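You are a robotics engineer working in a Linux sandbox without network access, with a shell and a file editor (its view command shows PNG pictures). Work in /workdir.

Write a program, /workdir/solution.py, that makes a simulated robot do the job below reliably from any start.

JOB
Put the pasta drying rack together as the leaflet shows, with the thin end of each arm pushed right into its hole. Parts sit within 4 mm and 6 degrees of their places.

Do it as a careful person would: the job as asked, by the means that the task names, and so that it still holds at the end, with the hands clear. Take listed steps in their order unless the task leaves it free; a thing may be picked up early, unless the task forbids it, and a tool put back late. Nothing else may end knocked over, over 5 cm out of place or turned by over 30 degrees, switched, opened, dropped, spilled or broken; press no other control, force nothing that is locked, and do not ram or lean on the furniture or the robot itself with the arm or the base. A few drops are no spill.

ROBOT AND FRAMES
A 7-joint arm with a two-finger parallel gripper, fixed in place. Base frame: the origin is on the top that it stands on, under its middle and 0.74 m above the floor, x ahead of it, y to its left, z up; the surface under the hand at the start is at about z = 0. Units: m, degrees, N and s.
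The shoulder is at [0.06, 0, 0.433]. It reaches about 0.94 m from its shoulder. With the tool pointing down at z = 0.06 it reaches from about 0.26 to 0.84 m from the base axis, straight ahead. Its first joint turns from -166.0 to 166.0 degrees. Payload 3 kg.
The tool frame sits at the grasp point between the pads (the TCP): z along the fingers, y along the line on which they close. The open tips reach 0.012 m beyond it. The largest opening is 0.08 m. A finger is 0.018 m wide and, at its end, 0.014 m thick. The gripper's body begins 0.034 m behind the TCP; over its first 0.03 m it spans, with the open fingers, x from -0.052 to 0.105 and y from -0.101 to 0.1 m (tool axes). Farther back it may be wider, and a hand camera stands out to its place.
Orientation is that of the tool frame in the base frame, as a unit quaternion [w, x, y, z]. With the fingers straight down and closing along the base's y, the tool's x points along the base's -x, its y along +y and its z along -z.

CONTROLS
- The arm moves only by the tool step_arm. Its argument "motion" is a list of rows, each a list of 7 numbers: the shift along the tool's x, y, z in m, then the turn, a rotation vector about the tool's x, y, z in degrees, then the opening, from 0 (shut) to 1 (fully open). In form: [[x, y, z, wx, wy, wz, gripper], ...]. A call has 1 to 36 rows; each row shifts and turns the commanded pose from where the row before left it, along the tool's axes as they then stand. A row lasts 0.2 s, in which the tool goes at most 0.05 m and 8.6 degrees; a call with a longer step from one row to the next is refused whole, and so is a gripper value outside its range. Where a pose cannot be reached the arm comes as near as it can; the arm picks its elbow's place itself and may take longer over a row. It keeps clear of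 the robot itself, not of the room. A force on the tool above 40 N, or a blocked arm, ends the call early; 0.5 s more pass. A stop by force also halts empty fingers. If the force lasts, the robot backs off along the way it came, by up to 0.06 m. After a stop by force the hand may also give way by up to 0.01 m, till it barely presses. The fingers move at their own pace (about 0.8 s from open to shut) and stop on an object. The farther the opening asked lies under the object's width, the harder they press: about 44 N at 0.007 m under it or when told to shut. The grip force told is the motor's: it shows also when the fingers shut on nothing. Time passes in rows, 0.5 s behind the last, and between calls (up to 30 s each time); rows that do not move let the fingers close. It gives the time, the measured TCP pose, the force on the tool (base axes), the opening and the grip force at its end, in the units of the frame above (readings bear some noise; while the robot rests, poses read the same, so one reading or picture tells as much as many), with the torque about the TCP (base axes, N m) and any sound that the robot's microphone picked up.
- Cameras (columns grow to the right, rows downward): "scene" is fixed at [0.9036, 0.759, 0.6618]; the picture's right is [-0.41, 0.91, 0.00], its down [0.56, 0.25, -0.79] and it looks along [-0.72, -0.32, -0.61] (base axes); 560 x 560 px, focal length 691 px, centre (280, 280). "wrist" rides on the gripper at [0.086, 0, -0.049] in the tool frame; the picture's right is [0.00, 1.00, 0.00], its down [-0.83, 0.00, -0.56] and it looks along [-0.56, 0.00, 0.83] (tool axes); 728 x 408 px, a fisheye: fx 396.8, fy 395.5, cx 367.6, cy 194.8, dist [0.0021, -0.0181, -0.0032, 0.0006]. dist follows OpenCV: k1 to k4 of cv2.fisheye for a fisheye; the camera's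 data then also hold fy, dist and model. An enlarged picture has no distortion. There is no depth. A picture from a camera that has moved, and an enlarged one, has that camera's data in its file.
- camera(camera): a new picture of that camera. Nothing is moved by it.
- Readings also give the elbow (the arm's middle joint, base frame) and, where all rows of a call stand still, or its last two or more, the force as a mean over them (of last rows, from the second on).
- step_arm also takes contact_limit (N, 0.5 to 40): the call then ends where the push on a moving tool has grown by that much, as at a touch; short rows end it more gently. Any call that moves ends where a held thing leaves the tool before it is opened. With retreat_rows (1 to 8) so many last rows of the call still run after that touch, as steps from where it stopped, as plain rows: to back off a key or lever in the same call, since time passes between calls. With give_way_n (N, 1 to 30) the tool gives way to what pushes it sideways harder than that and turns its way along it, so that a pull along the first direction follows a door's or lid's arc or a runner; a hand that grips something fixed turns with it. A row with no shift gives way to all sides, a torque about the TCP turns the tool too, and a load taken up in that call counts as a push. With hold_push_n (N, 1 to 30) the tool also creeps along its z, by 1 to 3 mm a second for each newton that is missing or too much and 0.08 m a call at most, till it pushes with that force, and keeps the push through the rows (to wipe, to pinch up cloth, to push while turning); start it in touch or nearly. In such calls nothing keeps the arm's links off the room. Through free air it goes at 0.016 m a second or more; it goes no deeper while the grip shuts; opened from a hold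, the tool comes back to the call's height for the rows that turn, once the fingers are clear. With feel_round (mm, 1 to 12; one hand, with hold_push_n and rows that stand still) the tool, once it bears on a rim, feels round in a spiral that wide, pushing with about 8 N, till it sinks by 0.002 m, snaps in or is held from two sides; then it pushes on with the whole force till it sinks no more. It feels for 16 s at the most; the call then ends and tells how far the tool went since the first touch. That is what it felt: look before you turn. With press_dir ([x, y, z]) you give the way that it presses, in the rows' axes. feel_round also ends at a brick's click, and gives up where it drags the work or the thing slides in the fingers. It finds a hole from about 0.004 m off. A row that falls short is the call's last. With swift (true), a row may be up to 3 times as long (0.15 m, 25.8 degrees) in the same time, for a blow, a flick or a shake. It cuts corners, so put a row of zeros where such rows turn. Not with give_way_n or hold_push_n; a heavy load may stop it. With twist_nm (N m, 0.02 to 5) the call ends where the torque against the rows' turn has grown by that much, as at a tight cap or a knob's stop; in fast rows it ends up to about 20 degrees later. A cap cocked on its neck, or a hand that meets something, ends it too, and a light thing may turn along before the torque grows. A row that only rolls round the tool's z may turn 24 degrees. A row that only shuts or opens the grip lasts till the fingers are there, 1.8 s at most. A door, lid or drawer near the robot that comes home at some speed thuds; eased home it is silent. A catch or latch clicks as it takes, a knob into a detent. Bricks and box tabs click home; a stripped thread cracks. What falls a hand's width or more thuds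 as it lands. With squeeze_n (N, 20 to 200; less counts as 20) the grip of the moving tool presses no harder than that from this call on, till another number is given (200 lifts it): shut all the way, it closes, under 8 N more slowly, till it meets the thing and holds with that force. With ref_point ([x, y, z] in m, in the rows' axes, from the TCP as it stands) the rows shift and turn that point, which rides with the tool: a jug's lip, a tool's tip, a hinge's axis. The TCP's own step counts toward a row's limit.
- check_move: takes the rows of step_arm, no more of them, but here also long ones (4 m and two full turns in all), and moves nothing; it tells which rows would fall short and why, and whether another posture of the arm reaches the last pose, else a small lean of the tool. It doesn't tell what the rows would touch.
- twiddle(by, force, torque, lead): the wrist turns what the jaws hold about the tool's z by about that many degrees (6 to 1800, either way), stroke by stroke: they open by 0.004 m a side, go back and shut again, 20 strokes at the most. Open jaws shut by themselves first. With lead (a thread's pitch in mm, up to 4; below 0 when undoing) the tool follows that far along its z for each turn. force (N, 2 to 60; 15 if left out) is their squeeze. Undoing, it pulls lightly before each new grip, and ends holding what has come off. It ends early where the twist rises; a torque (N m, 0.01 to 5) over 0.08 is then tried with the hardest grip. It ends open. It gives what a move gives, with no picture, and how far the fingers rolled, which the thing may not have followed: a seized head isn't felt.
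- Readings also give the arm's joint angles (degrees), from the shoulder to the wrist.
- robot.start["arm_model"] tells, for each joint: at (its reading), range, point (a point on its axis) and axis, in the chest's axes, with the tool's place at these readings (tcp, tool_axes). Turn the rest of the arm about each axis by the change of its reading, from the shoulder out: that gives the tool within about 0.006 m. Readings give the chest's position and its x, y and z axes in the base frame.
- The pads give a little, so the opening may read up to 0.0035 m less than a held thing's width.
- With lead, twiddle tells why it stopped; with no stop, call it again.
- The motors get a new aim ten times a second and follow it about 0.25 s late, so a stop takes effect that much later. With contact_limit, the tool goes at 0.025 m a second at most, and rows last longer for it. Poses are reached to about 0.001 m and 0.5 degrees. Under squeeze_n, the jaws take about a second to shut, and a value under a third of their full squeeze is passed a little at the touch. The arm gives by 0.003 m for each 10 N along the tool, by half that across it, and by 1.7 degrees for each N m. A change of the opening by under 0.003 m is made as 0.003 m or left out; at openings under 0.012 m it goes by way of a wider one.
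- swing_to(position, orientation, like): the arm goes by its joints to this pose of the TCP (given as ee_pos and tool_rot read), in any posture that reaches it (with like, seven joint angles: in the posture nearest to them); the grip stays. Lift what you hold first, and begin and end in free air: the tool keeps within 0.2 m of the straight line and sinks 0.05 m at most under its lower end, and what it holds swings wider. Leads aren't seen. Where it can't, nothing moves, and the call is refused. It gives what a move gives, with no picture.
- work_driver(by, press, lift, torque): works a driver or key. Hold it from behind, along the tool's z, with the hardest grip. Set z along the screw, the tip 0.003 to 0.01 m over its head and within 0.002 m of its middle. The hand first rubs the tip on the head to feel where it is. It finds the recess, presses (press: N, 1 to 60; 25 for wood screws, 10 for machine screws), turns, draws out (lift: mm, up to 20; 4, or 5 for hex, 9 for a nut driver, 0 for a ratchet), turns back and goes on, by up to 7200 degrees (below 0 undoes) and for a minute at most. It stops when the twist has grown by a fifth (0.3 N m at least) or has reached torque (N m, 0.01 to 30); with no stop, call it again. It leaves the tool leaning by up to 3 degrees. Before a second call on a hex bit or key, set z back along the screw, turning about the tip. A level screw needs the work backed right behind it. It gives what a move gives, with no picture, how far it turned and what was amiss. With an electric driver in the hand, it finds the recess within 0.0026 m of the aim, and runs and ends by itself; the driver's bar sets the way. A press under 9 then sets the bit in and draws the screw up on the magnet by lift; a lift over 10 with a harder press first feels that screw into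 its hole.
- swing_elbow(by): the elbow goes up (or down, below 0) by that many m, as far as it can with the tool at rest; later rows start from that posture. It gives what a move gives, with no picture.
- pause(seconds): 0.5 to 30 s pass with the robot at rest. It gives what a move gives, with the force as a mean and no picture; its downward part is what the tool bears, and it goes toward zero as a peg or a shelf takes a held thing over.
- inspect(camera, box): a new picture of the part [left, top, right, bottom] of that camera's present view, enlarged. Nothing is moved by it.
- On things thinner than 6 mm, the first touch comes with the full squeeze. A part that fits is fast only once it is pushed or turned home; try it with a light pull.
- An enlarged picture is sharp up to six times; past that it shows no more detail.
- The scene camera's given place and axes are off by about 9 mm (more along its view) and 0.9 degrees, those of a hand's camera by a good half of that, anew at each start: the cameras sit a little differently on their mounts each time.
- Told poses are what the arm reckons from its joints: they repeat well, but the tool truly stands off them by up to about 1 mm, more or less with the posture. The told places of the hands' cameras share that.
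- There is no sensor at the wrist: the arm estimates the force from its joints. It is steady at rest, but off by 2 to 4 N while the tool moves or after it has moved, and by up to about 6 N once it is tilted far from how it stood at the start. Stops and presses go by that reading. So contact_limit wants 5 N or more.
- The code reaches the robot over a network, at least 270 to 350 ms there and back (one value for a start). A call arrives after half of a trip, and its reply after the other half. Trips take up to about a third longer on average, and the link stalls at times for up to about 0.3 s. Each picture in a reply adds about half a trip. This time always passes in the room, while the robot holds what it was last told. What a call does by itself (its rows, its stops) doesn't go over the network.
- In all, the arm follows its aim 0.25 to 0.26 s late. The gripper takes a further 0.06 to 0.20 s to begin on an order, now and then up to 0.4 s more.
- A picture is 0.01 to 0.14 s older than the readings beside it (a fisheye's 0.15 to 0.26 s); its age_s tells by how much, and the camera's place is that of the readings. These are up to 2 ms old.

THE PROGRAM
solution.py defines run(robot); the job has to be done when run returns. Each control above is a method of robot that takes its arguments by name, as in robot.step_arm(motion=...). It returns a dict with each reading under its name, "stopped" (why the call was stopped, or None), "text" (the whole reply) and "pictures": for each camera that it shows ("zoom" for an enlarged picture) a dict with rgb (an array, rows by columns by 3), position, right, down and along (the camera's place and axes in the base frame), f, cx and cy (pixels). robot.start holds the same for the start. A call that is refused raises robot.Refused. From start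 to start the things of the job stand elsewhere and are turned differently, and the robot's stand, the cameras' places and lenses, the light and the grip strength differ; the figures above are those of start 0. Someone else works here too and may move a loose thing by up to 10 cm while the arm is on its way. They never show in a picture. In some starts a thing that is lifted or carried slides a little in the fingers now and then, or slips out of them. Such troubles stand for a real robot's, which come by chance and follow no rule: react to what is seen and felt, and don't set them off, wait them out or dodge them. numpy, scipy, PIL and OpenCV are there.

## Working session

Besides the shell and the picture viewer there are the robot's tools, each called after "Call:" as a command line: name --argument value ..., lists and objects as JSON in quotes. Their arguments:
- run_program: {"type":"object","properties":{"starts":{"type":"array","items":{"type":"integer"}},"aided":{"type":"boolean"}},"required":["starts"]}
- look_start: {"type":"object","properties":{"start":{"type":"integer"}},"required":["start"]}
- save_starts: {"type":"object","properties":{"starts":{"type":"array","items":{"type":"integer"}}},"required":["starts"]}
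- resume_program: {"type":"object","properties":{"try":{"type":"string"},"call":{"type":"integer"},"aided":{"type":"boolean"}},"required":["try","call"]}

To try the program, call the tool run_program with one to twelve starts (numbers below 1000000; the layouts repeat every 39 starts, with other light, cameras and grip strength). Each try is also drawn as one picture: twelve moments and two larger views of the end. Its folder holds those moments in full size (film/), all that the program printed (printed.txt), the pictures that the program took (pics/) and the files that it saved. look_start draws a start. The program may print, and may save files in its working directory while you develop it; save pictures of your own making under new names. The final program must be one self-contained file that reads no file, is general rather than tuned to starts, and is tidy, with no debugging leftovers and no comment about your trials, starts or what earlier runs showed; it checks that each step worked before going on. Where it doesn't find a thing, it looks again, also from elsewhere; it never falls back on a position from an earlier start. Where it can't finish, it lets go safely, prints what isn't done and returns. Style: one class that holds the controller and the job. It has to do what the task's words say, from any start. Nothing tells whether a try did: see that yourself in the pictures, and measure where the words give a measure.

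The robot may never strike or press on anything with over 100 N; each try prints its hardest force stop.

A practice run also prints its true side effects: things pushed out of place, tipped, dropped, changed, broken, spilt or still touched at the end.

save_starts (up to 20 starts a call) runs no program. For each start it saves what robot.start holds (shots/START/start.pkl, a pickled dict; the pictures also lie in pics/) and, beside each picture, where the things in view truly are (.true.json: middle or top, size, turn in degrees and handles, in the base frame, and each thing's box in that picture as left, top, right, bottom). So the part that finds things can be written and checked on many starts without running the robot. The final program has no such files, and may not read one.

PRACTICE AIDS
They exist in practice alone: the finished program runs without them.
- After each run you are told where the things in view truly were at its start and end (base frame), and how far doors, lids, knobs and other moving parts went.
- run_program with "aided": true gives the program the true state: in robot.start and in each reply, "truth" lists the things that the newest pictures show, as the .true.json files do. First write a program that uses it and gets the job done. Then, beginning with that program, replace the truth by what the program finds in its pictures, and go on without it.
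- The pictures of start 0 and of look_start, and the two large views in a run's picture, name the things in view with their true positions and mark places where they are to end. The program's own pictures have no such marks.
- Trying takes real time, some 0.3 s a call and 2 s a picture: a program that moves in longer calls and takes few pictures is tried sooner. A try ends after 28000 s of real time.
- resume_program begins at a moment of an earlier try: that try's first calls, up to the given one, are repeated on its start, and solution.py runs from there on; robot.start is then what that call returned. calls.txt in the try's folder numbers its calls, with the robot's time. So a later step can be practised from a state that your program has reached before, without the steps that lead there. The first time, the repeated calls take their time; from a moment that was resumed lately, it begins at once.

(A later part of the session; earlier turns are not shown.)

```bash
cd /workdir && cat src/*.py > solution.py && diff -r src bak/src_048 && echo same && wc -l solution.py && cat src/b_motion.py
```

```text
same
1722 solution.py

    # ---- The arm's kinematics ----

    def model_arm(self, start):
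        model, chest = start['arm_model'], np.array(start['chest position'])
        self.reference, self.limits = np.radians(model['at']), np.radians(model['range'])
        self.pivots, self.hinges = np.array(model['point']) + chest, unit(np.array(model['axis']))
        self.twists = np.zeros((7, 4, 4))
        for twist, pivot, hinge in zip(self.twists, self.pivots, self.hinges):
            twist[:3, :3], twist[:3, 3] = np.cross(np.eye(3), hinge), np.cross(pivot, hinge)
        self.flange = axes(np.array(model['tcp']) + chest, *np.array(model['tool_axes'])[[0, 2]])
        upright = self.links(UPRIGHT[None])[0]
        self.link_balls = {
            joint: np.c_[apply(np.linalg.inv(upright[joint]), np.array(row)[:, :3] + self.pivots[1]),
                         np.array(row)[:, 3]]
            for joint, row in LINKS.items()}

    def links(self, postures):
        """How each link is moved from the reference posture."""
        angle = (postures - self.reference)[..., None, None]
        moves = np.eye(4) + np.sin(angle) * self.twists + (1 - np.cos(angle)) * (self.twists @ self.twists)
        for joint in range(1, 7):
            moves[:, joint] = moves[:, joint - 1] @ moves[:, joint]
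        return moves

    def forward(self, postures):
        """The tool's poses and Jacobians."""
        moves = self.links(postures)
        tools = moves[:, 6] @ self.flange
        hinges = (moves[..., :3, :3] @ self.hinges[..., None])[..., 0]
        pivots = (moves[..., :3, :3] @ self.pivots[..., None])[..., 0] + moves[..., :3, 3]
        columns = np.concatenate([np.cross(hinges, tools[:, None, :3, 3] - pivots), hinges], 2)
        return tools, columns.transpose(0, 2, 1)

    def solve(self, targets, postures, rounds, spare):
        """Moves postures to the targets by the least joint motion, as the robot does."""
        low, high = self.limits[:, 0] + spare, self.limits[:, 1] - spare
        for _ in range(rounds):
            tools, jacobian = self.forward(postures)
            spin = Rotation.from_matrix(targets[:, :3, :3] @ tools[:, :3, :3].transpose(0, 2, 1))
            error = np.c_[targets[:, :3, 3] - tools[:, :3, 3], spin.as_rotvec()]
            normal = jacobian @ jacobian.transpose(0, 2, 1) + 1e-4 * np.eye(6)
            step = (jacobian.transpose(0, 2, 1) @ np.linalg.solve(normal, error[..., None]))[..., 0]
            step /= np.maximum(1, np.abs(step).max(1, keepdims=True) / 0.4)
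            postures = np.clip(postures + step, low, high)
        return postures, np.linalg.norm(error * [1, 1, 1, 0.1, 0.1, 0.1], axis=1) < 5e-4

    # ---- What is in the way ----

    @staticmethod
    def boxes(things, margin=0):
        """The boxes, as (frame, half sizes, padding), of things given as (kind, pose)."""
        return [(place @ frame, half, padding + margin)
                for kind, place in things for frame, half, padding in BOXES[kind]]

    def things(self):
        """The parts whose places are known, as (kind, pose)."""
        arms = self.loose_arms + [self.seat(hole) for hole in self.filled]
        return list(self.parts.items()) + [('arm', arm) for arm in arms]

    def home(self, kind):
        """Where the post or the head belongs."""
        height = POST_REACH - TENON if kind == 'post' else 2 * (POST_REACH - TENON)
        return self.parts['foot'] @ shift(Z * (FOOT_HEIGHT + height))

    def seat(self, hole, slope=HOLE_SLOPE, out=0):
        """Where the arm of that hole belongs. The even holes lie square to the foot's sides."""
        mouth = self.parts['head'] @ turn(Z, 45 * hole) @ shift(HEAD_HALF, 0, HOLE_HEIGHT)
        return mouth @ turn(Y, -90 - slope) @ shift((PIN - out) * Z)

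    def rails(self):
        """The boxes of the notched strips on which the arms are laid out."""
        return [(self.board @ shift(side * 0.2125, y, 0.0195), (0.086, 0.006, 0.0075), 0)
                for side in (-1, 1) for y in RAILS_Y]

    def obstacles(self):
        boxes = [(shift(0, 0, -0.5), (3, 3, 0.5), -0.001),
                 (shift(-0.03, 0.04, 0.05), (0.185, 0.2, 0.05), 0),
                 (shift(-0.165, 0.15, 0.7), (0, 0, 0.7), 0.06)]
        if self.board is not None:
            near = [(np.eye(4), (*BOARD_HALF, BOARD_TOP), -0.001), LEAFLET_BOX, WALL_BOX]
            near += CLOTH_BOXES if self.off_cloth is None else []
            boxes += [(self.board @ frame, half, padding) for frame, half, padding in near] + self.rails()
        return boxes + self.boxes(self.things())

    def clearance(self, postures, opening=None, loaded=True, boxes=None):
        """The least room round the robot and its load; the upper links count as a little thicker."""
        finger = np.array(FINGER) + [0, (self.opening if opening is None else opening) / 2, 0, 0]
        hand = np.vstack([np.array(HAND) + [0, 0, 0, 0.003], finger, finger * [1, -1, 1, 1]])
        if self.held and loaded:
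            load = np.array(LOADS[self.held[0]])
            hand = np.vstack([hand, np.c_[apply(self.held[1], load[:, :3]), load[:, 3]]])
        rows = {joint: row + [0, 0, 0, 0.01] for joint, row in self.link_balls.items()}
        rows[6] = np.c_[apply(self.flange, hand[:, :3]), hand[:, 3]]
        moves = self.links(postures)
        centres = np.concatenate([moves[:, joint, :3, :3] @ row[:, :3].T + moves[:, joint, :3, 3:]
                                  for joint, row in rows.items()], 2).astype(np.float32)
        radii = np.concatenate([row[:, 3] for row in rows.values()]).astype(np.float32)
        if boxes is not None:
            return self.room(centres, radii, boxes)
        far_end = len(rows[2]) + len(rows[3])
        trunk = centres[:, :, far_end:] - self.pivots[1][:, None]
        trunk[:, 2] = np.maximum(trunk[:, 2] - 0.1, 0)
        return np.min([(np.linalg.norm(trunk, axis=1) - 0.13 - radii[far_end:]).min(1),
                       self.room(centres, radii, self.obstacles()), self.room_over_cloth(centres, radii)], axis=0)

    def room_over_cloth(self, centres, radii):
        """Like room. The heap's first level is firm; to brush the soft rest counts as a very tight way."""
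        if self.off_cloth is None:
            return np.full(len(centres), np.inf)
        x, y, z = apply(np.linalg.inv(self.board).astype(np.float32), centres.transpose(0, 2, 1)).transpose(2, 0, 1)
        off = self.off_cloth[tuple(np.clip(np.array([y, x]) / 0.01 + 50.5, 0, 100).astype(int))]
        firm, *soft = ((np.hypot(np.maximum(off + inset, 0), np.maximum(z - height, 0)) - radii).min(1)
                       for inset, height in HEAP)
        return np.minimum(firm, np.maximum(np.min(soft, axis=0), 0.0016))

    @staticmethod
    def room(centres, radii, boxes):
        """For each of several sets of spheres (centres as columns), the least distance to the boxes."""
        room = np.full(len(centres), np.inf)
        for frame, half, padding in boxes:
            back = np.linalg.inv(frame).astype(np.float32)
            out = np.abs(back[:3, :3] @ centres + back[:3, 3:]) - np.float32(half)[:, None]
            distance = np.sqrt((np.maximum(out, 0) ** 2).sum(1)) + np.minimum(out.max(1), 0)
            room = np.minimum(room, (distance - radii).min(1) - padding)
        return room

    # ---- Planning ----

    def seeds(self, tool):
        """Postures to start from, with the elbow and the wrist to either side."""
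        bearing = heading(tool[:3, 3] - 0.2 * tool[:3, 2])
        roll = (bearing + 180 - heading(np.cross(tool[:3, 1], -Z)) + 225) % 360 - 225
        guesses = [(bearing + first, *middle, last) for first, *middle in STANCES
                   for last in (roll, roll + 360 * (1 if roll < -45 else -1)) if -290 < last < 200]
        return np.clip(np.radians(guesses), *self.limits.T)

    @staticmethod
    def unfolded(postures):
        """Whether the wrist stays out of the postures in which it is bent farthest."""
        return (postures[:, 5] < 2.3) & ((postures[:, 5] > -0.15) | (postures[:, 6] > 0.3))

    def choose(self, strokes, costs, opening=None, least=0.001, loaded=1, more_seeds=()):
        """Ranks ways to run one of several strokes (equally long lists of tool poses).

        Returns (stroke's number, posture at its first pose, cost), best first. The load
        is minded on the first `loaded` poses only.
        """
        if not len(strokes):
            return []
        strokes = np.array(strokes)
        seeds = [[*self.seeds(stroke[0]), *more_seeds] for stroke in strokes]
        which = np.repeat(np.arange(len(strokes)), [len(s) for s in seeds])
        postures, good = self.solve(strokes[which, 0], np.vstack(seeds), 25, 0.12)
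        which, first = which[good], postures[good]
        postures, room, ease = first, np.full(len(first), np.inf), np.full(len(first), np.inf)
        for k in range(strokes.shape[1]):
            if not len(which):
                return []
            postures, good = self.solve(strokes[which, k], postures, 6, 0.07)
            here = self.clearance(postures, opening, k < loaded)
            room = np.minimum(room, here)
            stiffness = np.linalg.svd(self.forward(postures)[1], compute_uv=False)[:, -1]
            spare = np.minimum(postures - self.limits[:, 0], self.limits[:, 1] - postures).min(1)
            ease = np.minimum(ease, np.minimum(stiffness / 0.12, spare / 0.35))
            good &= (here > (max(least, 0.008) if k == 0 else least)) & (ease > 0.2) & self.unfolded(postures)
            which, first, postures, room, ease = (a[good] for a in (which, first, postures, room, ease))
        cost = (np.asarray(costs)[which] + 2 * (1 - np.minimum(room / 0.012, 1)) ** 2
                + 3 * (1 - np.minimum(ease, 1)) ** 2 + 0.08 * np.linalg.norm(first - self.joints, axis=1)
                + 0.15 * first[:, 2] ** 2 + 0.05 * first[:, 4] ** 2)
        return [(which[k], first[k], cost[k]) for k in np.argsort(cost)]

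    def detours(self, start, goal, count):
        """Random postures, mostly with the tool above the straight joint motion between two others."""
        share, size, scatter = self.random.uniform([-0.5, 0, 0], [1.5, 1, 1], (count, 3)).T[..., None]
        postures = start + np.clip(share, 0, 1) * (goal - start)
        targets = self.forward(postures)[0]
        targets[:, :3, 3] += size ** 0.7 * self.random.uniform([-0.15, -0.15, 0.1], [0.15, 0.15, 0.4], (count, 3))
        postures = self.solve(targets, postures, 6, 0.1)[0] + scatter ** 2 * self.random.normal(0, 0.3, (count, 7))
        return np.clip(postures, self.limits[:, 0] + 0.1, self.limits[:, 1] - 0.1)

    def route(self, goal):
        """Postures through which straight joint motions lead to the goal, or None."""
        ends = np.array([self.joints, goal])
        end_room = self.clearance(ends)
        end_places = self.forward(ends)[0][:, :3, 3]
        widening = np.maximum(0.08, -10 * end_room)

        def is_free(a, b, wanted):
            postures = np.linspace(a, b, 2 + int(np.abs(a - b) @ [36, 36, 30, 24, 12, 12, 8]))
            away = np.linalg.norm(self.forward(postures)[0][:, None, :3, 3] - end_places, axis=2)
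            needed = np.minimum(wanted, (np.minimum(end_room, wanted) - 0.003 + widening * away).min(1))
            return (self.clearance(postures[::6]) > needed[::6]).all() and (self.clearance(postures) > needed).all()

        for wanted, count in ((0.03, 100), (0.03, 200), (0.015, 300), (0.006, 400)):
            if is_free(*ends, wanted):
                return [goal]
            nodes = self.detours(*ends, count)
            nodes = np.vstack([ends, nodes[(self.clearance(nodes) > wanted) & self.unfolded(nodes)]])
            lengths = np.linalg.norm((nodes[:, None] - nodes) * [1, 1, 0.8, 0.8, 0.4, 0.4, 0.3], axis=2) + 0.25
            lengths = lengths ** 1.3
            checked = set()
            while len(checked) < 2 * count:
                before = dijkstra(lengths, indices=1, return_predecessors=True)[1]
                if before[0] < 0:
                    break
                path = [0]
                while path[-1] != 1:
                    path.append(before[path[-1]])
                for a, b in zip(path, path[1:]):
                    if (a, b) not in checked:
                        checked.add((a, b))
                        if not is_free(nodes[a], nodes[b], wanted):
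                            lengths[a, b] = lengths[b, a] = np.inf
                            suspects = [node for node in (a, b) if node > 1]
                            lengths[suspects] *= 1.3
                            lengths[:, suspects] *= 1.3
                            break
                else:
                    return list(nodes[path[1:]])
        return None

    # ---- Moving ----

    def read(self, reply):
        w, x, y, z = reply['tool_rot']
        self.tool = pose(Rotation.from_quat([x, y, z, w]).as_matrix(), reply['ee_pos'])
        self.joints = np.radians(reply['joint angles'])
        self.width = reply['grip_width']
        if self.held and self.width < WIDTHS[self.held[0]] - 0.006:
            kind, self.held, self.aim = self.held[0], None, self.tool.copy()
            raise RuntimeError(f'The {kind} slipped out of the fingers.')
        return reply

    def run_rows(self, poses, **options):
        """Commands the tool through the poses. Returns whether it got to the last one."""
        rows, before = [], self.aim
        for target in poses:
            step = np.linalg.inv(before) @ target
            spin = Rotation.from_matrix(step[:3, :3]).as_rotvec(degrees=True)
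            rows.append([*step[:3, 3].tolist(), *spin.tolist(), self.opening / FULL_OPENING])
            before = target
        for k in range(0, len(rows), 36):
            reply = self.read(self.robot.step_arm(motion=rows[k:k + 36], **options))
            if reply['stopped']:
                break
        distance, angle = gap(self.tool, before)
        arrived = not reply['stopped'] and distance < 0.008 and angle < 3
        self.aim = before if arrived else self.tool.copy()
        return arrived

    def glide(self, target, step=0.02, **options):
        return self.run_rows(between(self.aim, target, step, 4) + [target], **options)

    def touch(self, target):
        """Goes to a pose, slowly for the last bit, and stops where it meets something."""
        way = between(self.aim, target, 0.001, 1)
        return self.run_rows(way[3:-7:4] + way[-7:] + [target], contact_limit=8)

    def set_opening(self, opening, **options):
        self.opening = opening
        self.run_rows([self.aim] * 2, **options)

    def swing(self, posture):
        """Goes to a posture by the joints, in pieces that keep the tool near a straight line and aren't refused."""
        places = self.forward(np.linspace(self.joints, posture, 9))[0][:, :3, 3]
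        bow = np.linalg.norm(places - np.linspace(places[0], places[-1], 9), axis=1).max()
        dip = places[[0, -1], 2].min() - places[:, 2].min()
        span = np.abs(posture - self.joints).max()
        if bow < 0.08 and dip < 0.025 and span < 2.4:
            target = self.forward(posture[None])[0][0]
            x, y, z, w = Rotation.from_matrix(target[:3, :3]).as_quat().tolist()
            with contextlib.suppress(self.robot.Refused):
                reply = self.read(self.robot.swing_to(position=target[:3, 3].tolist(), orientation=[w, x, y, z],
                                                      like=np.degrees(posture).tolist()))
                arrived = not reply['stopped'] and gap(self.tool, target)[0] < 0.008
                self.aim = target if arrived else self.tool.copy()
                if reply['stopped']:
                    raise RuntimeError('The arm was stopped on its way.')
                return arrived
        return span > 0.2 and self.swing((self.joints + posture) / 2) and self.swing(posture)

    def go(self, strokes, costs, travel=None, **options):
        """Takes the tool to the start of the best stroke and lets it settle there.

        The fingers are set to `travel` first, if that is given. Returns the stroke's number, or None.
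        """
        ranked = self.choose(strokes, costs, more_seeds=[self.joints], **options)
        if ranked and travel not in (None, self.opening):
            self.set_opening(travel)
        for number, posture, _ in ranked[:2] + ranked[2::max(1, len(ranked) // 4)]:
            path = self.route(posture)
            if path is not None and all(self.swing(step) for step in path):
                self.read(self.robot.pause(seconds=0.5))
                return number
        return None
```

```bash
cd /workdir && cat src/a_head.py && cat tools/b10.py && cat tools/off.py && cat dev/x.py && cat dev/mk.sh
```

```text
"""Puts the pasta drying rack together in the leaflet's order.

The post goes into the foot, the head onto the post, then come the four arms
that run square to the foot's sides and last the four diagonal ones.

Poses are 4 x 4 matrices in the base frame unless they are named otherwise.
Lengths are in m, joint angles in radians and all other angles in degrees.
"""
import contextlib
import functools
import itertools

import cv2
import numpy as np
from scipy.sparse.csgraph import dijkstra
from scipy.spatial.distance import cdist
from scipy.spatial.transform import Rotation

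X, Y, Z = np.eye(3)


def unit(v):
    return v / (np.linalg.norm(v, axis=-1, keepdims=True) + 1e-12)


def pose(rotation=np.eye(3), place=(0, 0, 0)):
    result = np.eye(4)
    result[:3, :3], result[:3, 3] = rotation, place
    return result


def shift(*place):
    return pose(place=np.hstack(place))


def turn(axis, degrees):
    return pose(cv2.Rodrigues(np.radians(degrees) * np.asarray(axis, float))[0])


def nudge(six):
    """The pose for a shift and a rotation vector in radians."""
    return pose(cv2.Rodrigues(np.asarray(six[3:], float))[0], six[:3])


def axes(place, x, z):
    """The pose at a place with that z axis, and its x axis as near to x as can be."""
    z = unit(z)
    y = unit(np.cross(z, x))
    return pose(np.column_stack([np.cross(y, z), y, z]), place)


def apply(frame, points):
    return np.asarray(points) @ frame[:3, :3].T + frame[:3, 3]


def heading(v):
    return np.degrees(np.arctan2(v[1], v[0]))


def gap(a, b):
    """Distance and angle between two poses."""
    angle = Rotation.from_matrix(a[:3, :3].T @ b[:3, :3]).magnitude()
    return np.linalg.norm(a[:3, 3] - b[:3, 3]), np.degrees(angle)


def between(a, b, step, degrees):
    """Evenly spaced poses on the straight way from a to b, without a."""
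    distance, angle = gap(a, b)
    count = int(max(1, np.ceil(distance / step - 1e-6), np.ceil(angle / degrees - 1e-6)))
    spin = Rotation.from_matrix(a[:3, :3].T @ b[:3, :3]).as_rotvec()
    return [pose(a[:3, :3] @ cv2.Rodrigues(spin * t)[0], a[:3, 3] + t * (b[:3, 3] - a[:3, 3]))
            for t in np.arange(1, count + 1) / count]


def ramp(value, none, full):
    return np.clip((value - none) / (full - none), 0, 1)


def prism(sides, *levels):
    """Corners of a convex body round z, from (distance of its faces, height) pairs."""
    a = 2 * np.pi * (np.arange(sides) + 0.5) / sides
    ring = np.column_stack([np.cos(a), np.sin(a), 0 * a]) / np.cos(np.pi / sides)
    return np.vstack([radius * ring + height * Z for radius, height in levels])


def block(half, radius, middle=(0, 0, 0)):
    """Corners of a box with rounded edges."""
    signs = np.array(list(itertools.product((-1, 1), repeat=3)))
    ways = unit(np.array([w for w in itertools.product(range(3), repeat=3) if max(w) == 2], float))
    return (signs[:, None] * (np.array(half) - radius + radius * ways)).reshape(-1, 3) + middle


def rim(x, y, width, weights):
    """Four strips round a rectangle, for a pattern."""
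    return [(strip, weights) for strip in ((-x, x, y, y + width), (-x, x, -y - width, -y),
                                           (x, x + width, -y, y), (-x - width, -x, -y, y))]


def balls(radius, first, last=None, count=1):
    """A row of spheres, as x, y, z, radius."""
    return [(*p, radius) for p in np.linspace(first, first if last is None else last, count)]


# The kit. The foot's and the head's frames lie in their undersides, the post's in
# its middle and an arm's in its thin tip; z runs along the post, and toward that tip.
KIT = {'foot': 1, 'post': 1, 'head': 1, 'arm': 8}
BOARD_HALF, BOARD_TOP = (0.33, 0.15), 0.012
TABLE_Y = -0.45, 0.26  # where across the board a part may come to lie
RAIL_TOP, RAILS_Y = 0.024, (-0.09, 0.0)
FOOT_HALF, FOOT_HEIGHT = 0.088, 0.034
POST_HALF, POST_REACH, TENON_HALF, TENON = 0.013, 0.114, 0.008, 0.024
HEAD_HALF, HEAD_HEIGHT, HOLE_HEIGHT, HOLE_SLOPE = 0.029, 0.047, 0.0368, 2.0
ARM_RADIUS, ARM_LENGTH, PIN_RADIUS, PIN = 0.005, 0.1695, 0.004, 0.0172

# Each part as convex pieces, for finding its outline in a picture.
SHAPES = {
    'board': [block((*BOARD_HALF, BOARD_TOP / 2), 0.002, Z * BOARD_TOP / 2)],
    'foot': [block((FOOT_HALF, FOOT_HALF, FOOT_HEIGHT / 2), 0.003, Z * FOOT_HEIGHT / 2)],
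    'post': [block((POST_HALF, POST_HALF, POST_REACH - TENON), 0.002),
             prism(4, (TENON_HALF - 0.0015, -POST_REACH), (TENON_HALF, 0.0015 - POST_REACH),
                   (TENON_HALF, POST_REACH - 0.0015), (TENON_HALF - 0.0015, POST_REACH))],
    'head': [prism(8, (HEAD_HALF - 0.0015, 0), (HEAD_HALF, 0.0015),
                   (HEAD_HALF, HEAD_HEIGHT - 0.0015), (HEAD_HALF - 0.0015, HEAD_HEIGHT))],
    'arm': [prism(24, (ARM_RADIUS - 0.001, -ARM_LENGTH), (ARM_RADIUS, 0.001 - ARM_LENGTH),
                  (ARM_RADIUS, -PIN)),
            prism(24, (PIN_RADIUS, -PIN), (PIN_RADIUS, -0.0012), (PIN_RADIUS - 0.0012, 0))],
}

# Flat faces within that outline whose rims show from near by.
FACES = {'head': [prism(8, (HEAD_HALF - 0.0015, HEAD_HEIGHT))]}

# Each part as boxes (frame, half sizes, padding) where it is in the way, and as spheres when held.
BOXES = {
    'foot': [(shift(Z * FOOT_HEIGHT / 2), (FOOT_HALF, FOOT_HALF, FOOT_HEIGHT / 2), 0)],
    'post': [(np.eye(4), (POST_HALF, POST_HALF, POST_REACH), 0)],
    'head': [(shift(Z * HEAD_HEIGHT / 2) @ turn(Z, 45 * k), (HEAD_HALF, 0.012, HEAD_HEIGHT / 2), 0)
             for k in range(4)],
    'arm': [(shift(-Z * ARM_LENGTH / 2), (0, 0, ARM_LENGTH / 2 - 0.003), ARM_RADIUS)],
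}
LOADS = {
    'post': balls(0.018, -0.1 * Z, 0.1 * Z, 11),
    'head': balls(0.034, 0.021 * Z, 0.026 * Z, 2),
    'arm': balls(0.006, -0.165 * Z, -0.005 * Z, 21),
    'hanging arm': [ball for angle in range(-100, 11, 10)
                    for ball in balls(0.014, 0 * Z, 0.154 * turn(Y, angle)[:3, 2], 7)],
}
# What stands behind the board, in its frame. The cloth's box holds till the cloth has been seen;
# from then on it counts as a heap, given as (distance in from its outline, height).
LEAFLET_BOX = shift(-0.27, 0.168, 0) @ turn(X, 56) @ shift(0, 0.16, -0.1), (0.3, 0.16, 0.1), 0
WALL_BOX = shift(0, 0.9, 0), (3, 0.5, 3), 0
CLOTH_BOXES = [(shift(0.15, 0.3, 0), (0.16, 0.1, 0.03), 0.02), (shift(0.15, 0.3, 0), (0.11, 0.04, 0.08), 0.035)]
HEAP = (0.02, 0.02), (0, 0.025), (0.015, 0.05), (0.04, 0.085)

# What each thing looks like from above: rectangles (x from, x to, y from, y to), each with
# what speaks for and against it there, as weights of table, board, pale and dark wood.
PALE, DARK = np.eye(4)[2:]
PATTERNS = {
    'board': [((-0.33, 0.33, -0.15, 0.15), (-1, 1, 0, 0)), ((-0.29, 0.29, -0.13, 0.04), (PALE + DARK) / 2)]
    + rim(0.335, 0.155, 0.035, (0.1, -0.1, 0, 0)),
    'foot': [((-0.085, 0.085, -0.085, 0.085), DARK)] + rim(0.092, 0.092, 0.012, -DARK / 4),
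    'post': [((-0.11, 0.11, -0.011, 0.011), PALE)] + rim(0.118, 0.018, 0.012, -PALE / 3),
    'head': [((-0.022, 0.022, -0.022, 0.022), DARK)] + rim(0.035, 0.035, 0.01, -DARK / 4),
    'arm': [((-0.082, 0.082, -0.003, 0.003), PALE)] + rim(0.087, 0.007, 0.005, -PALE / 4),
}
# The height at which each pattern is sought, the size of the cells and the angles to try.
SEARCHES = {'board': (0.012, 0.008, range(0, 360, 3)), 'foot': (0.046, 0.004, range(0, 90, 2)),
            'post': (0.03, 0.003, range(0, 180, 3)), 'head': (0.045, 0.003, range(0, 90, 30)),
            'arm': (0.025, 0.002, range(0, 180, 2))}
# How far a part that was seen lying may be off, along and about its own axes.
SPREADS = {'board': (0.01, 0.01, 0.0002, 0.02, 0.02, 2), 'foot': (0.01, 0.01, 0.0002, 0.02, 0.02, 3),
           'head': (0.006, 0.006, 0.0003, 0.1, 0.1, 6), 'post': (0.00005, 0.005, 0.005, 3, 0.02, 0.02),
           'arm': (0.00005, 0.005, 0.005, 3, 0.02, 0), 'aslant': (0.004, 0.005, 0.005, 3, 2, 0),
           'in hole': (0.001, 0.001, 0.001, 2, 2, 0)}

# The robot as spheres: the links by the joint that carries them, measured from the
# shoulder with the arm straight up, and the hand in the tool frame.
UPRIGHT = np.radians([0, 0, 0, 0, 0, 180, 0])
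LINKS = {
    2: balls(0.065, (0, 0, 0.12), (0, 0, 0.22), 3) + balls(0.06, (0.08, 0.055, 0.316)),
    3: balls(0.06, (0.08, -0.055, 0.316), (0.08, 0, 0.316), 2)
    + balls(0.06, (0.05, -0.03, 0.37), (0, 0, 0.43), 2),
    4: balls(0.058, (0, 0, 0.47), (0, 0.03, 0.53), 3) + balls(0.036, (0, 0.075, 0.56), (0, 0.092, 0.65), 4)
    + balls(0.053, (0, 0.08, 0.7), (0, 0.03, 0.7), 3),
    5: balls(0.053, (0, -0.005, 0.7), (0.088, 0, 0.7), 4) + balls(0.048, (0.088, 0, 0.738), (0.088, 0, 0.67), 3),
}
HAND = (balls(0.046, (0, 0, -0.155), (0, 0, -0.135), 2)
        + balls(0.028, (-0.018, -0.066, -0.133), (0.018, -0.066, -0.133), 2)
        + balls(0.014, (0, 0.06, -0.125), (0, 0.1, -0.12), 3)
        + balls(0.027, (0, -0.078, -0.092), (0, 0.078, -0.092), 6)
        + balls(0.025, (0, -0.08, -0.068), (0, 0.08, -0.068), 7)
        + balls(0.013, (-0.007, -0.089, -0.049), (-0.007, 0.089, -0.049), 12)
        + balls(0.013, (0.007, -0.089, -0.049), (0.007, 0.089, -0.049), 12)
        + balls(0.021, (-0.04, 0, -0.061), (-0.04, 0, -0.076), 2)
        + balls(0.013, (0.04, 0, -0.092), (0.075, 0, -0.078), 3) + balls(0.022, (0.097, 0, -0.067)))
FINGER = ([(x, y, z, 0.0045) for x in (-0.005, 0.005) for y in (0.004, 0.01) for z in (0.0075, 0, -0.007)]
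          + [(x, y, 0.011, 0.001) for x in (-0.008, 0.008) for y in (0.001, 0.013)]
          + balls(0.0105, (0, 0.012, -0.017), (0, 0.016, -0.029), 2))
FINGER_BOXES = [(0.007, 0.002, (0.0095, 0.007, 0.01)), (0.014, -0.022, (0.0105, 0.013, 0.016))]
# The first six joints of postures with the hand down and ahead, from which others are sought.
STANCES = [(0, 20, 0, 115, 0, 50), (30, 30, -30, 115, 20, 40), (-30, 30, 30, 115, -20, 40),
           (60, 40, -55, 115, 50, 30), (-60, 40, 55, 115, -50, 30),
           (45, 25, -10, 160, 60, 0), (-45, 25, 10, 160, -60, 0)]
FULL_OPENING = 0.08
SIGHT = 30  # from the tool's z to the middle of the view that the fingers leave free
MOUNT_SPREAD = (0.006, 0.006, 0.009, 0.6, 0.6, 0.6)

# For each part the opening with which it is approached and its width between the pads.
OPENINGS = {'post': 0.044, 'head': FULL_OPENING, 'arm': 0.022, 'hanging arm': 0.022}
WIDTHS = {'post': 2 * POST_HALF, 'head': 2 * HEAD_HALF, 'arm': 2 * ARM_RADIUS, 'hanging arm': 2 * PIN_RADIUS}
LENGTHS = {'post': 2 * POST_REACH, 'head': 2 * HEAD_HALF, 'arm': ARM_LENGTH}
ROLLS = (0, 10, -10, 25, -25, 45, -45)  # of the hand about an arm that it puts in
ENTRY_SLOPE = 4.0  # a little steeper than the hole, which tips up as the post gives
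SAG = 500  # degrees that a free arm hangs for each m that it stands out
SEATED = 0.0015  # the widest gap between the head and the shoulder of an arm that is right in
STRAIGHT = {4: 1.1, 8: 1.7}  # how far an arm may point aside in its play, once so many are in
HEAD_SEEN = 0.8  # how well the head's outline has to lie on edges
# A place and the eight round it, from which a fit is tried.
GRID = np.array([(x, y, 0) for x, y in itertools.product((0, 1, -1), repeat=2)])
# Where a tenon is tried, one after another, round the place where its socket seems to be.
POKES = 0.0025 * np.array([(0, 0), (1, 0), (-1, 0), (0, 1), (0, -1), (2, 0), (-2, 0),
                           (1, 1), (-1, -1), (1, -1), (-1, 1)])
WARMTH_WEIGHT = 800  # how much a change of hue counts as an edge on the pale table
RELAY_COST = 20  # of laying an arm elsewhere before it can go in
# Where the camera looks, one after another, for the parts: x and y on the board, the
# distance, and the way that the hand faces with the leeway in that.
OUTLOOKS = [(0, -0.01, 0.46, 90, 0), (-0.17, -0.04, 0.33, 0, 0), (0.17, -0.04, 0.33, 0, 0),
            (0, -0.2, 0.4, 90, 180), (-0.3, -0.2, 0.35, 90, 180), (0.3, -0.2, 0.35, 90, 180),
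            (0.35, 0.05, 0.35, 90, 180), (-0.35, 0.05, 0.35, 90, 180), (0, 0.08, 0.4, 90, 180)]


def middle_of(kind, place):
    return apply(place, BOXES[kind][0][0][:3, 3])


def shallow(pitch):
    """How far short of an arm's axis the tool stays so that the fingertips just clear what it lies on."""
    return 0.012 + (0.009 * np.sin(np.radians(abs(pitch))) - 0.0043) / np.cos(np.radians(pitch))


def swivel(degrees):
    """How an arm moves, in its own frame, as it turns aside in its hole."""
    return shift(-Z * PIN / 2) @ turn(X, degrees) @ shift(Z * PIN / 2)


class RackBuilder:
    """Drives the robot through the job."""

    def __init__(self, robot):
        self.robot = robot
        self.setbacks = RuntimeError, robot.Refused
        self.random = np.random.default_rng(0)
        # The robot
        self.held = None  # kind, and pose in the tool frame
        self.read(robot.start)
        self.aim = self.tool.copy()  # the pose last commanded
        self.opening = FULL_OPENING
        self.model_arm(robot.start)
        self.lens = robot.start['pictures']['wrist']
        self.wrist = np.linalg.inv(self.tool) @ self.camera_pose(self.lens)
        self.mount = np.eye(4)  # how the wrist camera truly sits against its given place
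        # The table
        self.stale = True  # whether all has to be looked at anew
        self.board = self.bare = self.off_cloth = None
        self.parts = {}  # the poses of the foot, the post and the head
        self.loose_arms = []
        # The rack
        self.fixed = set()  # which of the post and the head are on
        self.filled = set()  # the holes that hold an arm
        self.seating = {}  # for each of them, how far its arm stands out and points aside
        self.reviewed = 0  # how many arms were in when the rack was last found right
        self.next_hole = None
        # What has been tried
        self.source = self.way_out = None  # where the held part lay, and the tool's pose above that
        self.not_seen, self.failed_grips = [], []
        self.misfits = self.shoves = self.straightened = 0
exec(open('/workdir/tools/off.py').read())
MAST=[(shift(-0.164,0.171,0.45),(0,0,0.45),0.027),(shift(-0.164,0.171,0.95),(0.04,0.04,0.05),0.02)]
def prof(b,a,c):
    Q=np.linspace(a,c,14); return (b.clearance(Q,boxes=MAST)*1e3+10).round(), (b.clearance(Q)*1e3).round()
for n in (207,441):
    b=RackBuilder(Fake(n)); b.board=truth(n)[0]; q0=b.joints.copy()
    for opened in (60,90,120):
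        q1=q0-np.radians(opened)*np.eye(7)[3]; b.joints=q1
        print(n,opened,b.forward(q1[None])[0][0][:3,3],*prof(b,q0,q1))
        def go(strokes,costs,travel=None,**o):
            r=b.choose(strokes,costs,more_seeds=[b.joints],**o)
            for _,q,_ in r[:2]+r[2::max(1,len(r)//4)]:
                t=time.time(); p=b.route(q); print('   ',np.degrees(q).round(),None if p is None else [np.degrees(x).round().tolist() for x in p[:-1]],round(time.time()-t,1))
        b.go=go
        x, y, distance, facing, leeway = OUTLOOKS[0]
        b.view(apply(b.board, (x, y, 0.02)), distance, heading(b.board[:3, 0]) + facing, leeway)
# offline helpers: load the solution's pieces, make a builder with true poses
import glob, pickle, json, numpy as np, time, sys
src=''.join(open(f).read() for f in sorted(glob.glob('/workdir/src/*.py')))
exec(compile(src,'sol','exec'),globals())
np.set_printoptions(precision=3,suppress=True,linewidth=160)
class Fake:
    class Refused(Exception): pass
    def __init__(s,n): s.start=pickle.load(open(f'/workdir/shots/{n}/start.pkl','rb'))
def hd(deg): return np.array([np.cos(np.radians(deg)),np.sin(np.radians(deg)),0])
def truth(n):
    T=json.load(open(f'/workdir/shots/{n}/pics/000_scene.true.json'))['things']
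    g=lambda k:[t for t in T if t['name']=='rack '+k]
    arms=g('arm'); C=np.array([a['centre'] for a in arms]); ex=unit(C[7]-C[3]); ey=np.cross(Z,ex)
    board=axes(C.mean(0)*[1,1,0]+0.045*ey,ex,Z)
    f,p,h=g('foot')[0],g('post')[0],g('head')[0]
    parts=dict(foot=axes(np.r_[f['centre'][:2],0.012],hd(f['yaw']),Z),post=axes(np.array(p['centre']),Z,hd(p['yaw']+90)),head=axes(np.r_[h['centre'][:2],0.012],hd(h['yaw']),Z))
    return board,parts,[axes(c+ey*ARM_LENGTH/2,Z,ey) for c in C]
def builder(n):
    b=RackBuilder(Fake(n)); b.board,b.parts,b.loose_arms=truth(n); return b
def logs(b,run,n):
    L=pickle.load(open(f'/workdir/runs/{run:03d}_start{n}/log.pkl','rb')); out=[]
    for p in L:
        q=b.keep(p); q['width']=p.get('width',0.08); out.append(q)
    return out
def six(a,b):
    d=np.linalg.inv(a)@b; return np.r_[d[:3,3]*1e3,Rotation.from_matrix(d[:3,:3]).as_rotvec(degrees=True)]
inv=np.linalg.inv
def load(run):
    d=glob.glob('/workdir/runs/%s*'%run)[0]; L=pickle.load(open(d+'/log.pkl','rb')); S=pickle.load(open(d+'/states.pkl','rb'))
    for p in L:
        p['rgb']=cv2.imdecode(p['jpg'],1); p['smooth']=cv2.GaussianBlur(p['rgb'].astype(np.float32),(0,0),0.8)
    def at(call):
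        b=RackBuilder.__new__(RackBuilder); b.__dict__.update(pickle.loads(S[max([c for c in S if c<=call] or [min(S)])])); return b
    return L,at
def draw(b,p,fits,size=None):
    im=p['rgb'][...,::-1].copy(); im=np.clip(im*(200/np.percentile(im,95)),0,255).astype(np.uint8); k=1
    if size: k=size/im.shape[0]; im=cv2.resize(im,None,fx=k,fy=k,interpolation=cv2.INTER_AREA)
    for kind,place,*_ in fits:
        pts,n,_=b.outline(p,kind,place); P=apply(place,pts); ok=b.in_sight(dict(p,load=None if p['load'] and p['load'][0]==kind else p['load']),P)
        px=(b.project(p,apply(inv(b.eye(p)),P))+0.5)*k-0.5
        for q,o in zip(px,ok):
            if np.abs(q).max()<5000: cv2.circle(im,tuple(np.round(q).astype(int).tolist()),1 if o else 0,((0,255,0) if kind!='arm' else (255,80,0)) if o else (0,0,255),-1)
    return im
def montage(ims,cols,f='out/a.png'):
    h=max(i.shape[0] for i in ims); w=max(i.shape[1] for i in ims); rows=-(-len(ims)//cols); M=np.zeros((rows*h,cols*w,3),np.uint8)
    for k,i in enumerate(ims): M[k//cols*h:k//cols*h+i.shape[0],k%cols*w:k%cols*w+i.shape[1]]=i
    cv2.imwrite(f,M)
_load=load
def load(run):
    L,at0=_load(run)
    def at(call):
        b=at0(call)
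        for k,v in dict(not_seen=[],failed_grips=[],off_cloth=None,shoves=0).items(): b.__dict__.setdefault(k,v)
        if isinstance(b.bare,list) and b.bare: b.bare=np.max(b.bare,axis=0)
        return b
    return L,at
def ends(b,a): return apply(inv(b.board)@a,[0*Z,-ARM_LENGTH*Z]).round(3).tolist()

import pickle, time, traceback, io
np.set_printoptions(precision=2,suppress=True,linewidth=160)
inv=np.linalg.inv
def six(a,b):
    d=inv(a)@b; return np.r_[d[:3,3]*1e3,Rotation.from_matrix(d[:3,:3]).as_rotvec(degrees=True)]
class Wrap:
    def __init__(s,r,base=0): s.r=r; s.n=base; s.start=r.start; s.Refused=r.Refused; s.refused=[]; s.truth=[]
    def __getattr__(s,k):
        f=getattr(s.r,k)
        def g(**a):
            s.n+=1
            try: r=f(**a); s.truth.append((s.n,k,[(t['name'],t['centre'],t.get('yaw')) for t in r.get('truth',[]) if t['name'].startswith('rack')])) if isinstance(r,dict) and r.get('truth') else 0; return r
            except s.Refused as e: s.n-=1; s.refused.append((s.n,str(e)[:300])); raise
        return g
class Dev(RackBuilder):
    def __init__(s,robot,state=None):
        s.log=[]; s.states={}; s.t=0; s.lines=[]
        if state is None: super().__init__(Wrap(robot)); s.first=robot.start['arm_model'],robot.start['chest position']
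        else:
            s.__dict__.update(state); s.robot=Wrap(robot,state['ncall']); s.log=[]; s.states={}; s.lines=[]
            s.__dict__.setdefault('off_cloth',None); s.__dict__.setdefault('shoves',0); s.__dict__.setdefault('reviewed',0); s.setbacks=RuntimeError,robot.Refused
            if 'seating' not in state: s.seating={h:(o,0) for h,o in s.standing_out.items()}; s.straightened=0
    def say(s,*a): s.lines.append('[%d %.0fs p%d] '%(s.robot.n,s.t,len(s.log))+' '.join(str(x) for x in a))
    def keep(s,p,mounted=True):
        p=super().keep(p,mounted); q={k:v for k,v in p.items() if k not in('smooth','rgb')}; q['jpg']=cv2.imencode('.png',p['rgb'])[1]; q['call']=s.robot.n; q['mount']=getattr(s,'mount',np.eye(4)); s.log.append(q); return p
    def read(s,r):
        s.t=r['time']; snd=[l for l in r.get('text','').splitlines() if 'sound' in l or 'hear' in l]
        if r.get('stopped') or snd: s.say('   stop',(r.get('stopped') or '')[:70],'z %.1f'%(r['ee_pos'][2]*1e3),'F',r['ft_force'],'w',r['grip_width'],snd or '')
        return super().read(r)
    def best_fit(s,kind,guesses,pictures,reach,spread,boxes=()):
        r=super().best_fit(kind,guesses,pictures,reach,spread,boxes)
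        import sys; who=sys._getframe(1).f_code.co_name
        if who=='fit_lying': who=sys._getframe(2).f_code.co_name
        if r[0] is None or who=='measure_head' and reach>0.001: s.second=False; return r
        if who=='measure_head' and not s.second: s.second=True; return r
        if r[1]>0.45 and who!='spot' or who not in('spot','measure_arm'): s.log[-1].setdefault('fits',[]).append((kind,r[0],r[1]))
        if who not in('spot','measure_arm'): s.say('   fit',who,kind,'%.2f'%r[1],six(guesses[0],r[0]).round(1))
        return r
    def measure_arm(s,p,h):
        r=super().measure_arm(p,h)
        if r[1]>0.4 or h in s.filled: s.say('   arm',h,'out %.1f yaw %.1f sup %.2f twist %.1f'%(r[0][0]*1e3,r[0][1],r[1],s.twist()))
        return r
    def shoulder_gap(s,p,h):
        import sys
        r=super().shoulder_gap(p,h)
        if sys._getframe(1).f_code.co_name!='measure_arm': s.say('   gap',h,'%.1f'%(r*1e3))
        return r
    def pin_depth(s,h):
        r=super().pin_depth(h); s.say('   depth %.1f'%(r*1e3),'tip vs rest',(inv(s.seat(h))@s.tool@s.held[1])[:3,3].round(4)*1e3); return r
    def schedule(s,*a):
        r=super().schedule(*a); s.say('   plan',*['%s>%d%s'%(apply(inv(s.board),middle_of('arm',x))[:2].round(2),h,'*'*int(b)) for x,h,b in r]); return r
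    def snapshot(s):
        s.ncall=s.robot.n; s.states[s.ncall]=pickle.dumps({k:v for k,v in s.__dict__.items() if k not in('robot','log','states','lines','setbacks')})
    def advance(s):
        s.snapshot()
        try: return super().advance()
        except RuntimeError as e: s.say('SETBACK',e); print('[%d]'%s.robot.n,end=' '); raise
    def save(s):
        s.snapshot(); pickle.dump(s.robot.truth,open('truth.pkl','wb')); pickle.dump(s.log,open('log.pkl','wb')); pickle.dump(s.states,open('states.pkl','wb')); open('trace.txt','w').write('\n'.join(s.lines+['REFUSED %s %s'%r for r in s.robot.refused])+'\n')
def traced(name):
    def f(s,*a,**k):
        s.say(name,*[x for x in a if isinstance(x,(str,int))]); t=time.process_time()
        r=getattr(RackBuilder,name)(s,*a,**k)
        if name=='take_stock': s.say('   stock',list(s.parts),len(s.loose_arms),'fixed',s.fixed,s.filled,'mount',six(np.eye(4),s.mount).round(1))
        if name=='take_hold': s.say('   held',r,s.width,s.held and six(np.eye(4),s.held[1]).round(0),apply(inv(s.board),middle_of(a[0],a[1])).round(3))
        if name=='feel_end': s.say('   grip',six(np.eye(4),s.held[1]).round(1))
        if name=='enter': s.say('   entered',r)
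        return r
    setattr(Dev,name,f)
for n in 'take_stock take_hold set_aside mount_post mount_head mount_arm push_home push_again shove shed check_rack give_up press_on enter feel_end'.split():
    if hasattr(RackBuilder,n): traced(n)
def resume(robot,run,call):
    import glob
    return Dev(robot,pickle.loads(pickle.load(open(glob.glob('/workdir/runs/%s/states.pkl'%run)[0],'rb'))[call]))
def drive(b,f=None):
    try: (f or b.build)()
    except Exception: print(traceback.format_exc()[-1200:])
    finally: b.save(); print("refused",[n for n,_ in b.robot.refused],"calls",b.robot.n,'time',b.t,'cpu %.0f'%time.process_time())
def tr(b,label=''):
    r=b.robot.camera(camera='scene'); b.scene=r['pictures']['scene']; T=r['truth']
    f=[t for t in T if t['name']=='rack foot'][0]; c=np.array(f['centre']); out=[]
    for t in T:
        if t['name'] in('rack head','rack arm') and t['centre'][2]>0.1:
            v=np.array(t['centre'])-c; out.append('%s r%.1f@%.0f z%.0f %s'%(t['name'][5],np.hypot(*v[:2])*1e3,heading(v),t['centre'][2]*1e3,t['foot_top_z'] if 'arm' in t['name'] else t['yaw']))
    print(label,*out)
def szoom(b,P,size):
    c=b.scene; v=np.array(P)-c['position']; z=v@c['along']; u=v@c['right']/z*c['f']+c['cx']+14; w=v@c['down']/z*c['f']+c['cy']; h=size/2/z*c['f']
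    u=np.clip(u,h,560-h); w=np.clip(w,h,560-h); b.keep(b.robot.inspect(camera='scene',box=[float(x) for x in(u-h,w-h,u+h,w+h)])['pictures']['zoom'])
_rr=RackBuilder.run_rows
def run_rows(s,poses,**o):
    r=_rr(s,poses,**o)
    if getattr(Dev,'VERB',0): s.say('      rows',len(poses),r,'err',six(poses[-1],s.tool).round(1))
    return r
Dev.run_rows=run_rows
_sw=RackBuilder.swing
def swing(s,p):
    n=len(s.robot.refused); q=s.joints.copy(); r=_sw(s,p)
    if len(s.robot.refused)>n: s.say('   refusedswing',np.degrees(q).round(),np.degrees(p).round(),s.tool[:3,3].round(3),s.forward(p[None])[0][0][:3,3].round(3))
    if getattr(Dev,'VERB',0): s.say('      swing',r,'err',six(s.aim,s.tool).round(1))
    return r
Dev.swing=swing
cd /workdir; cat src/*.py dev/x.py dev/$1.py > solution.py
```

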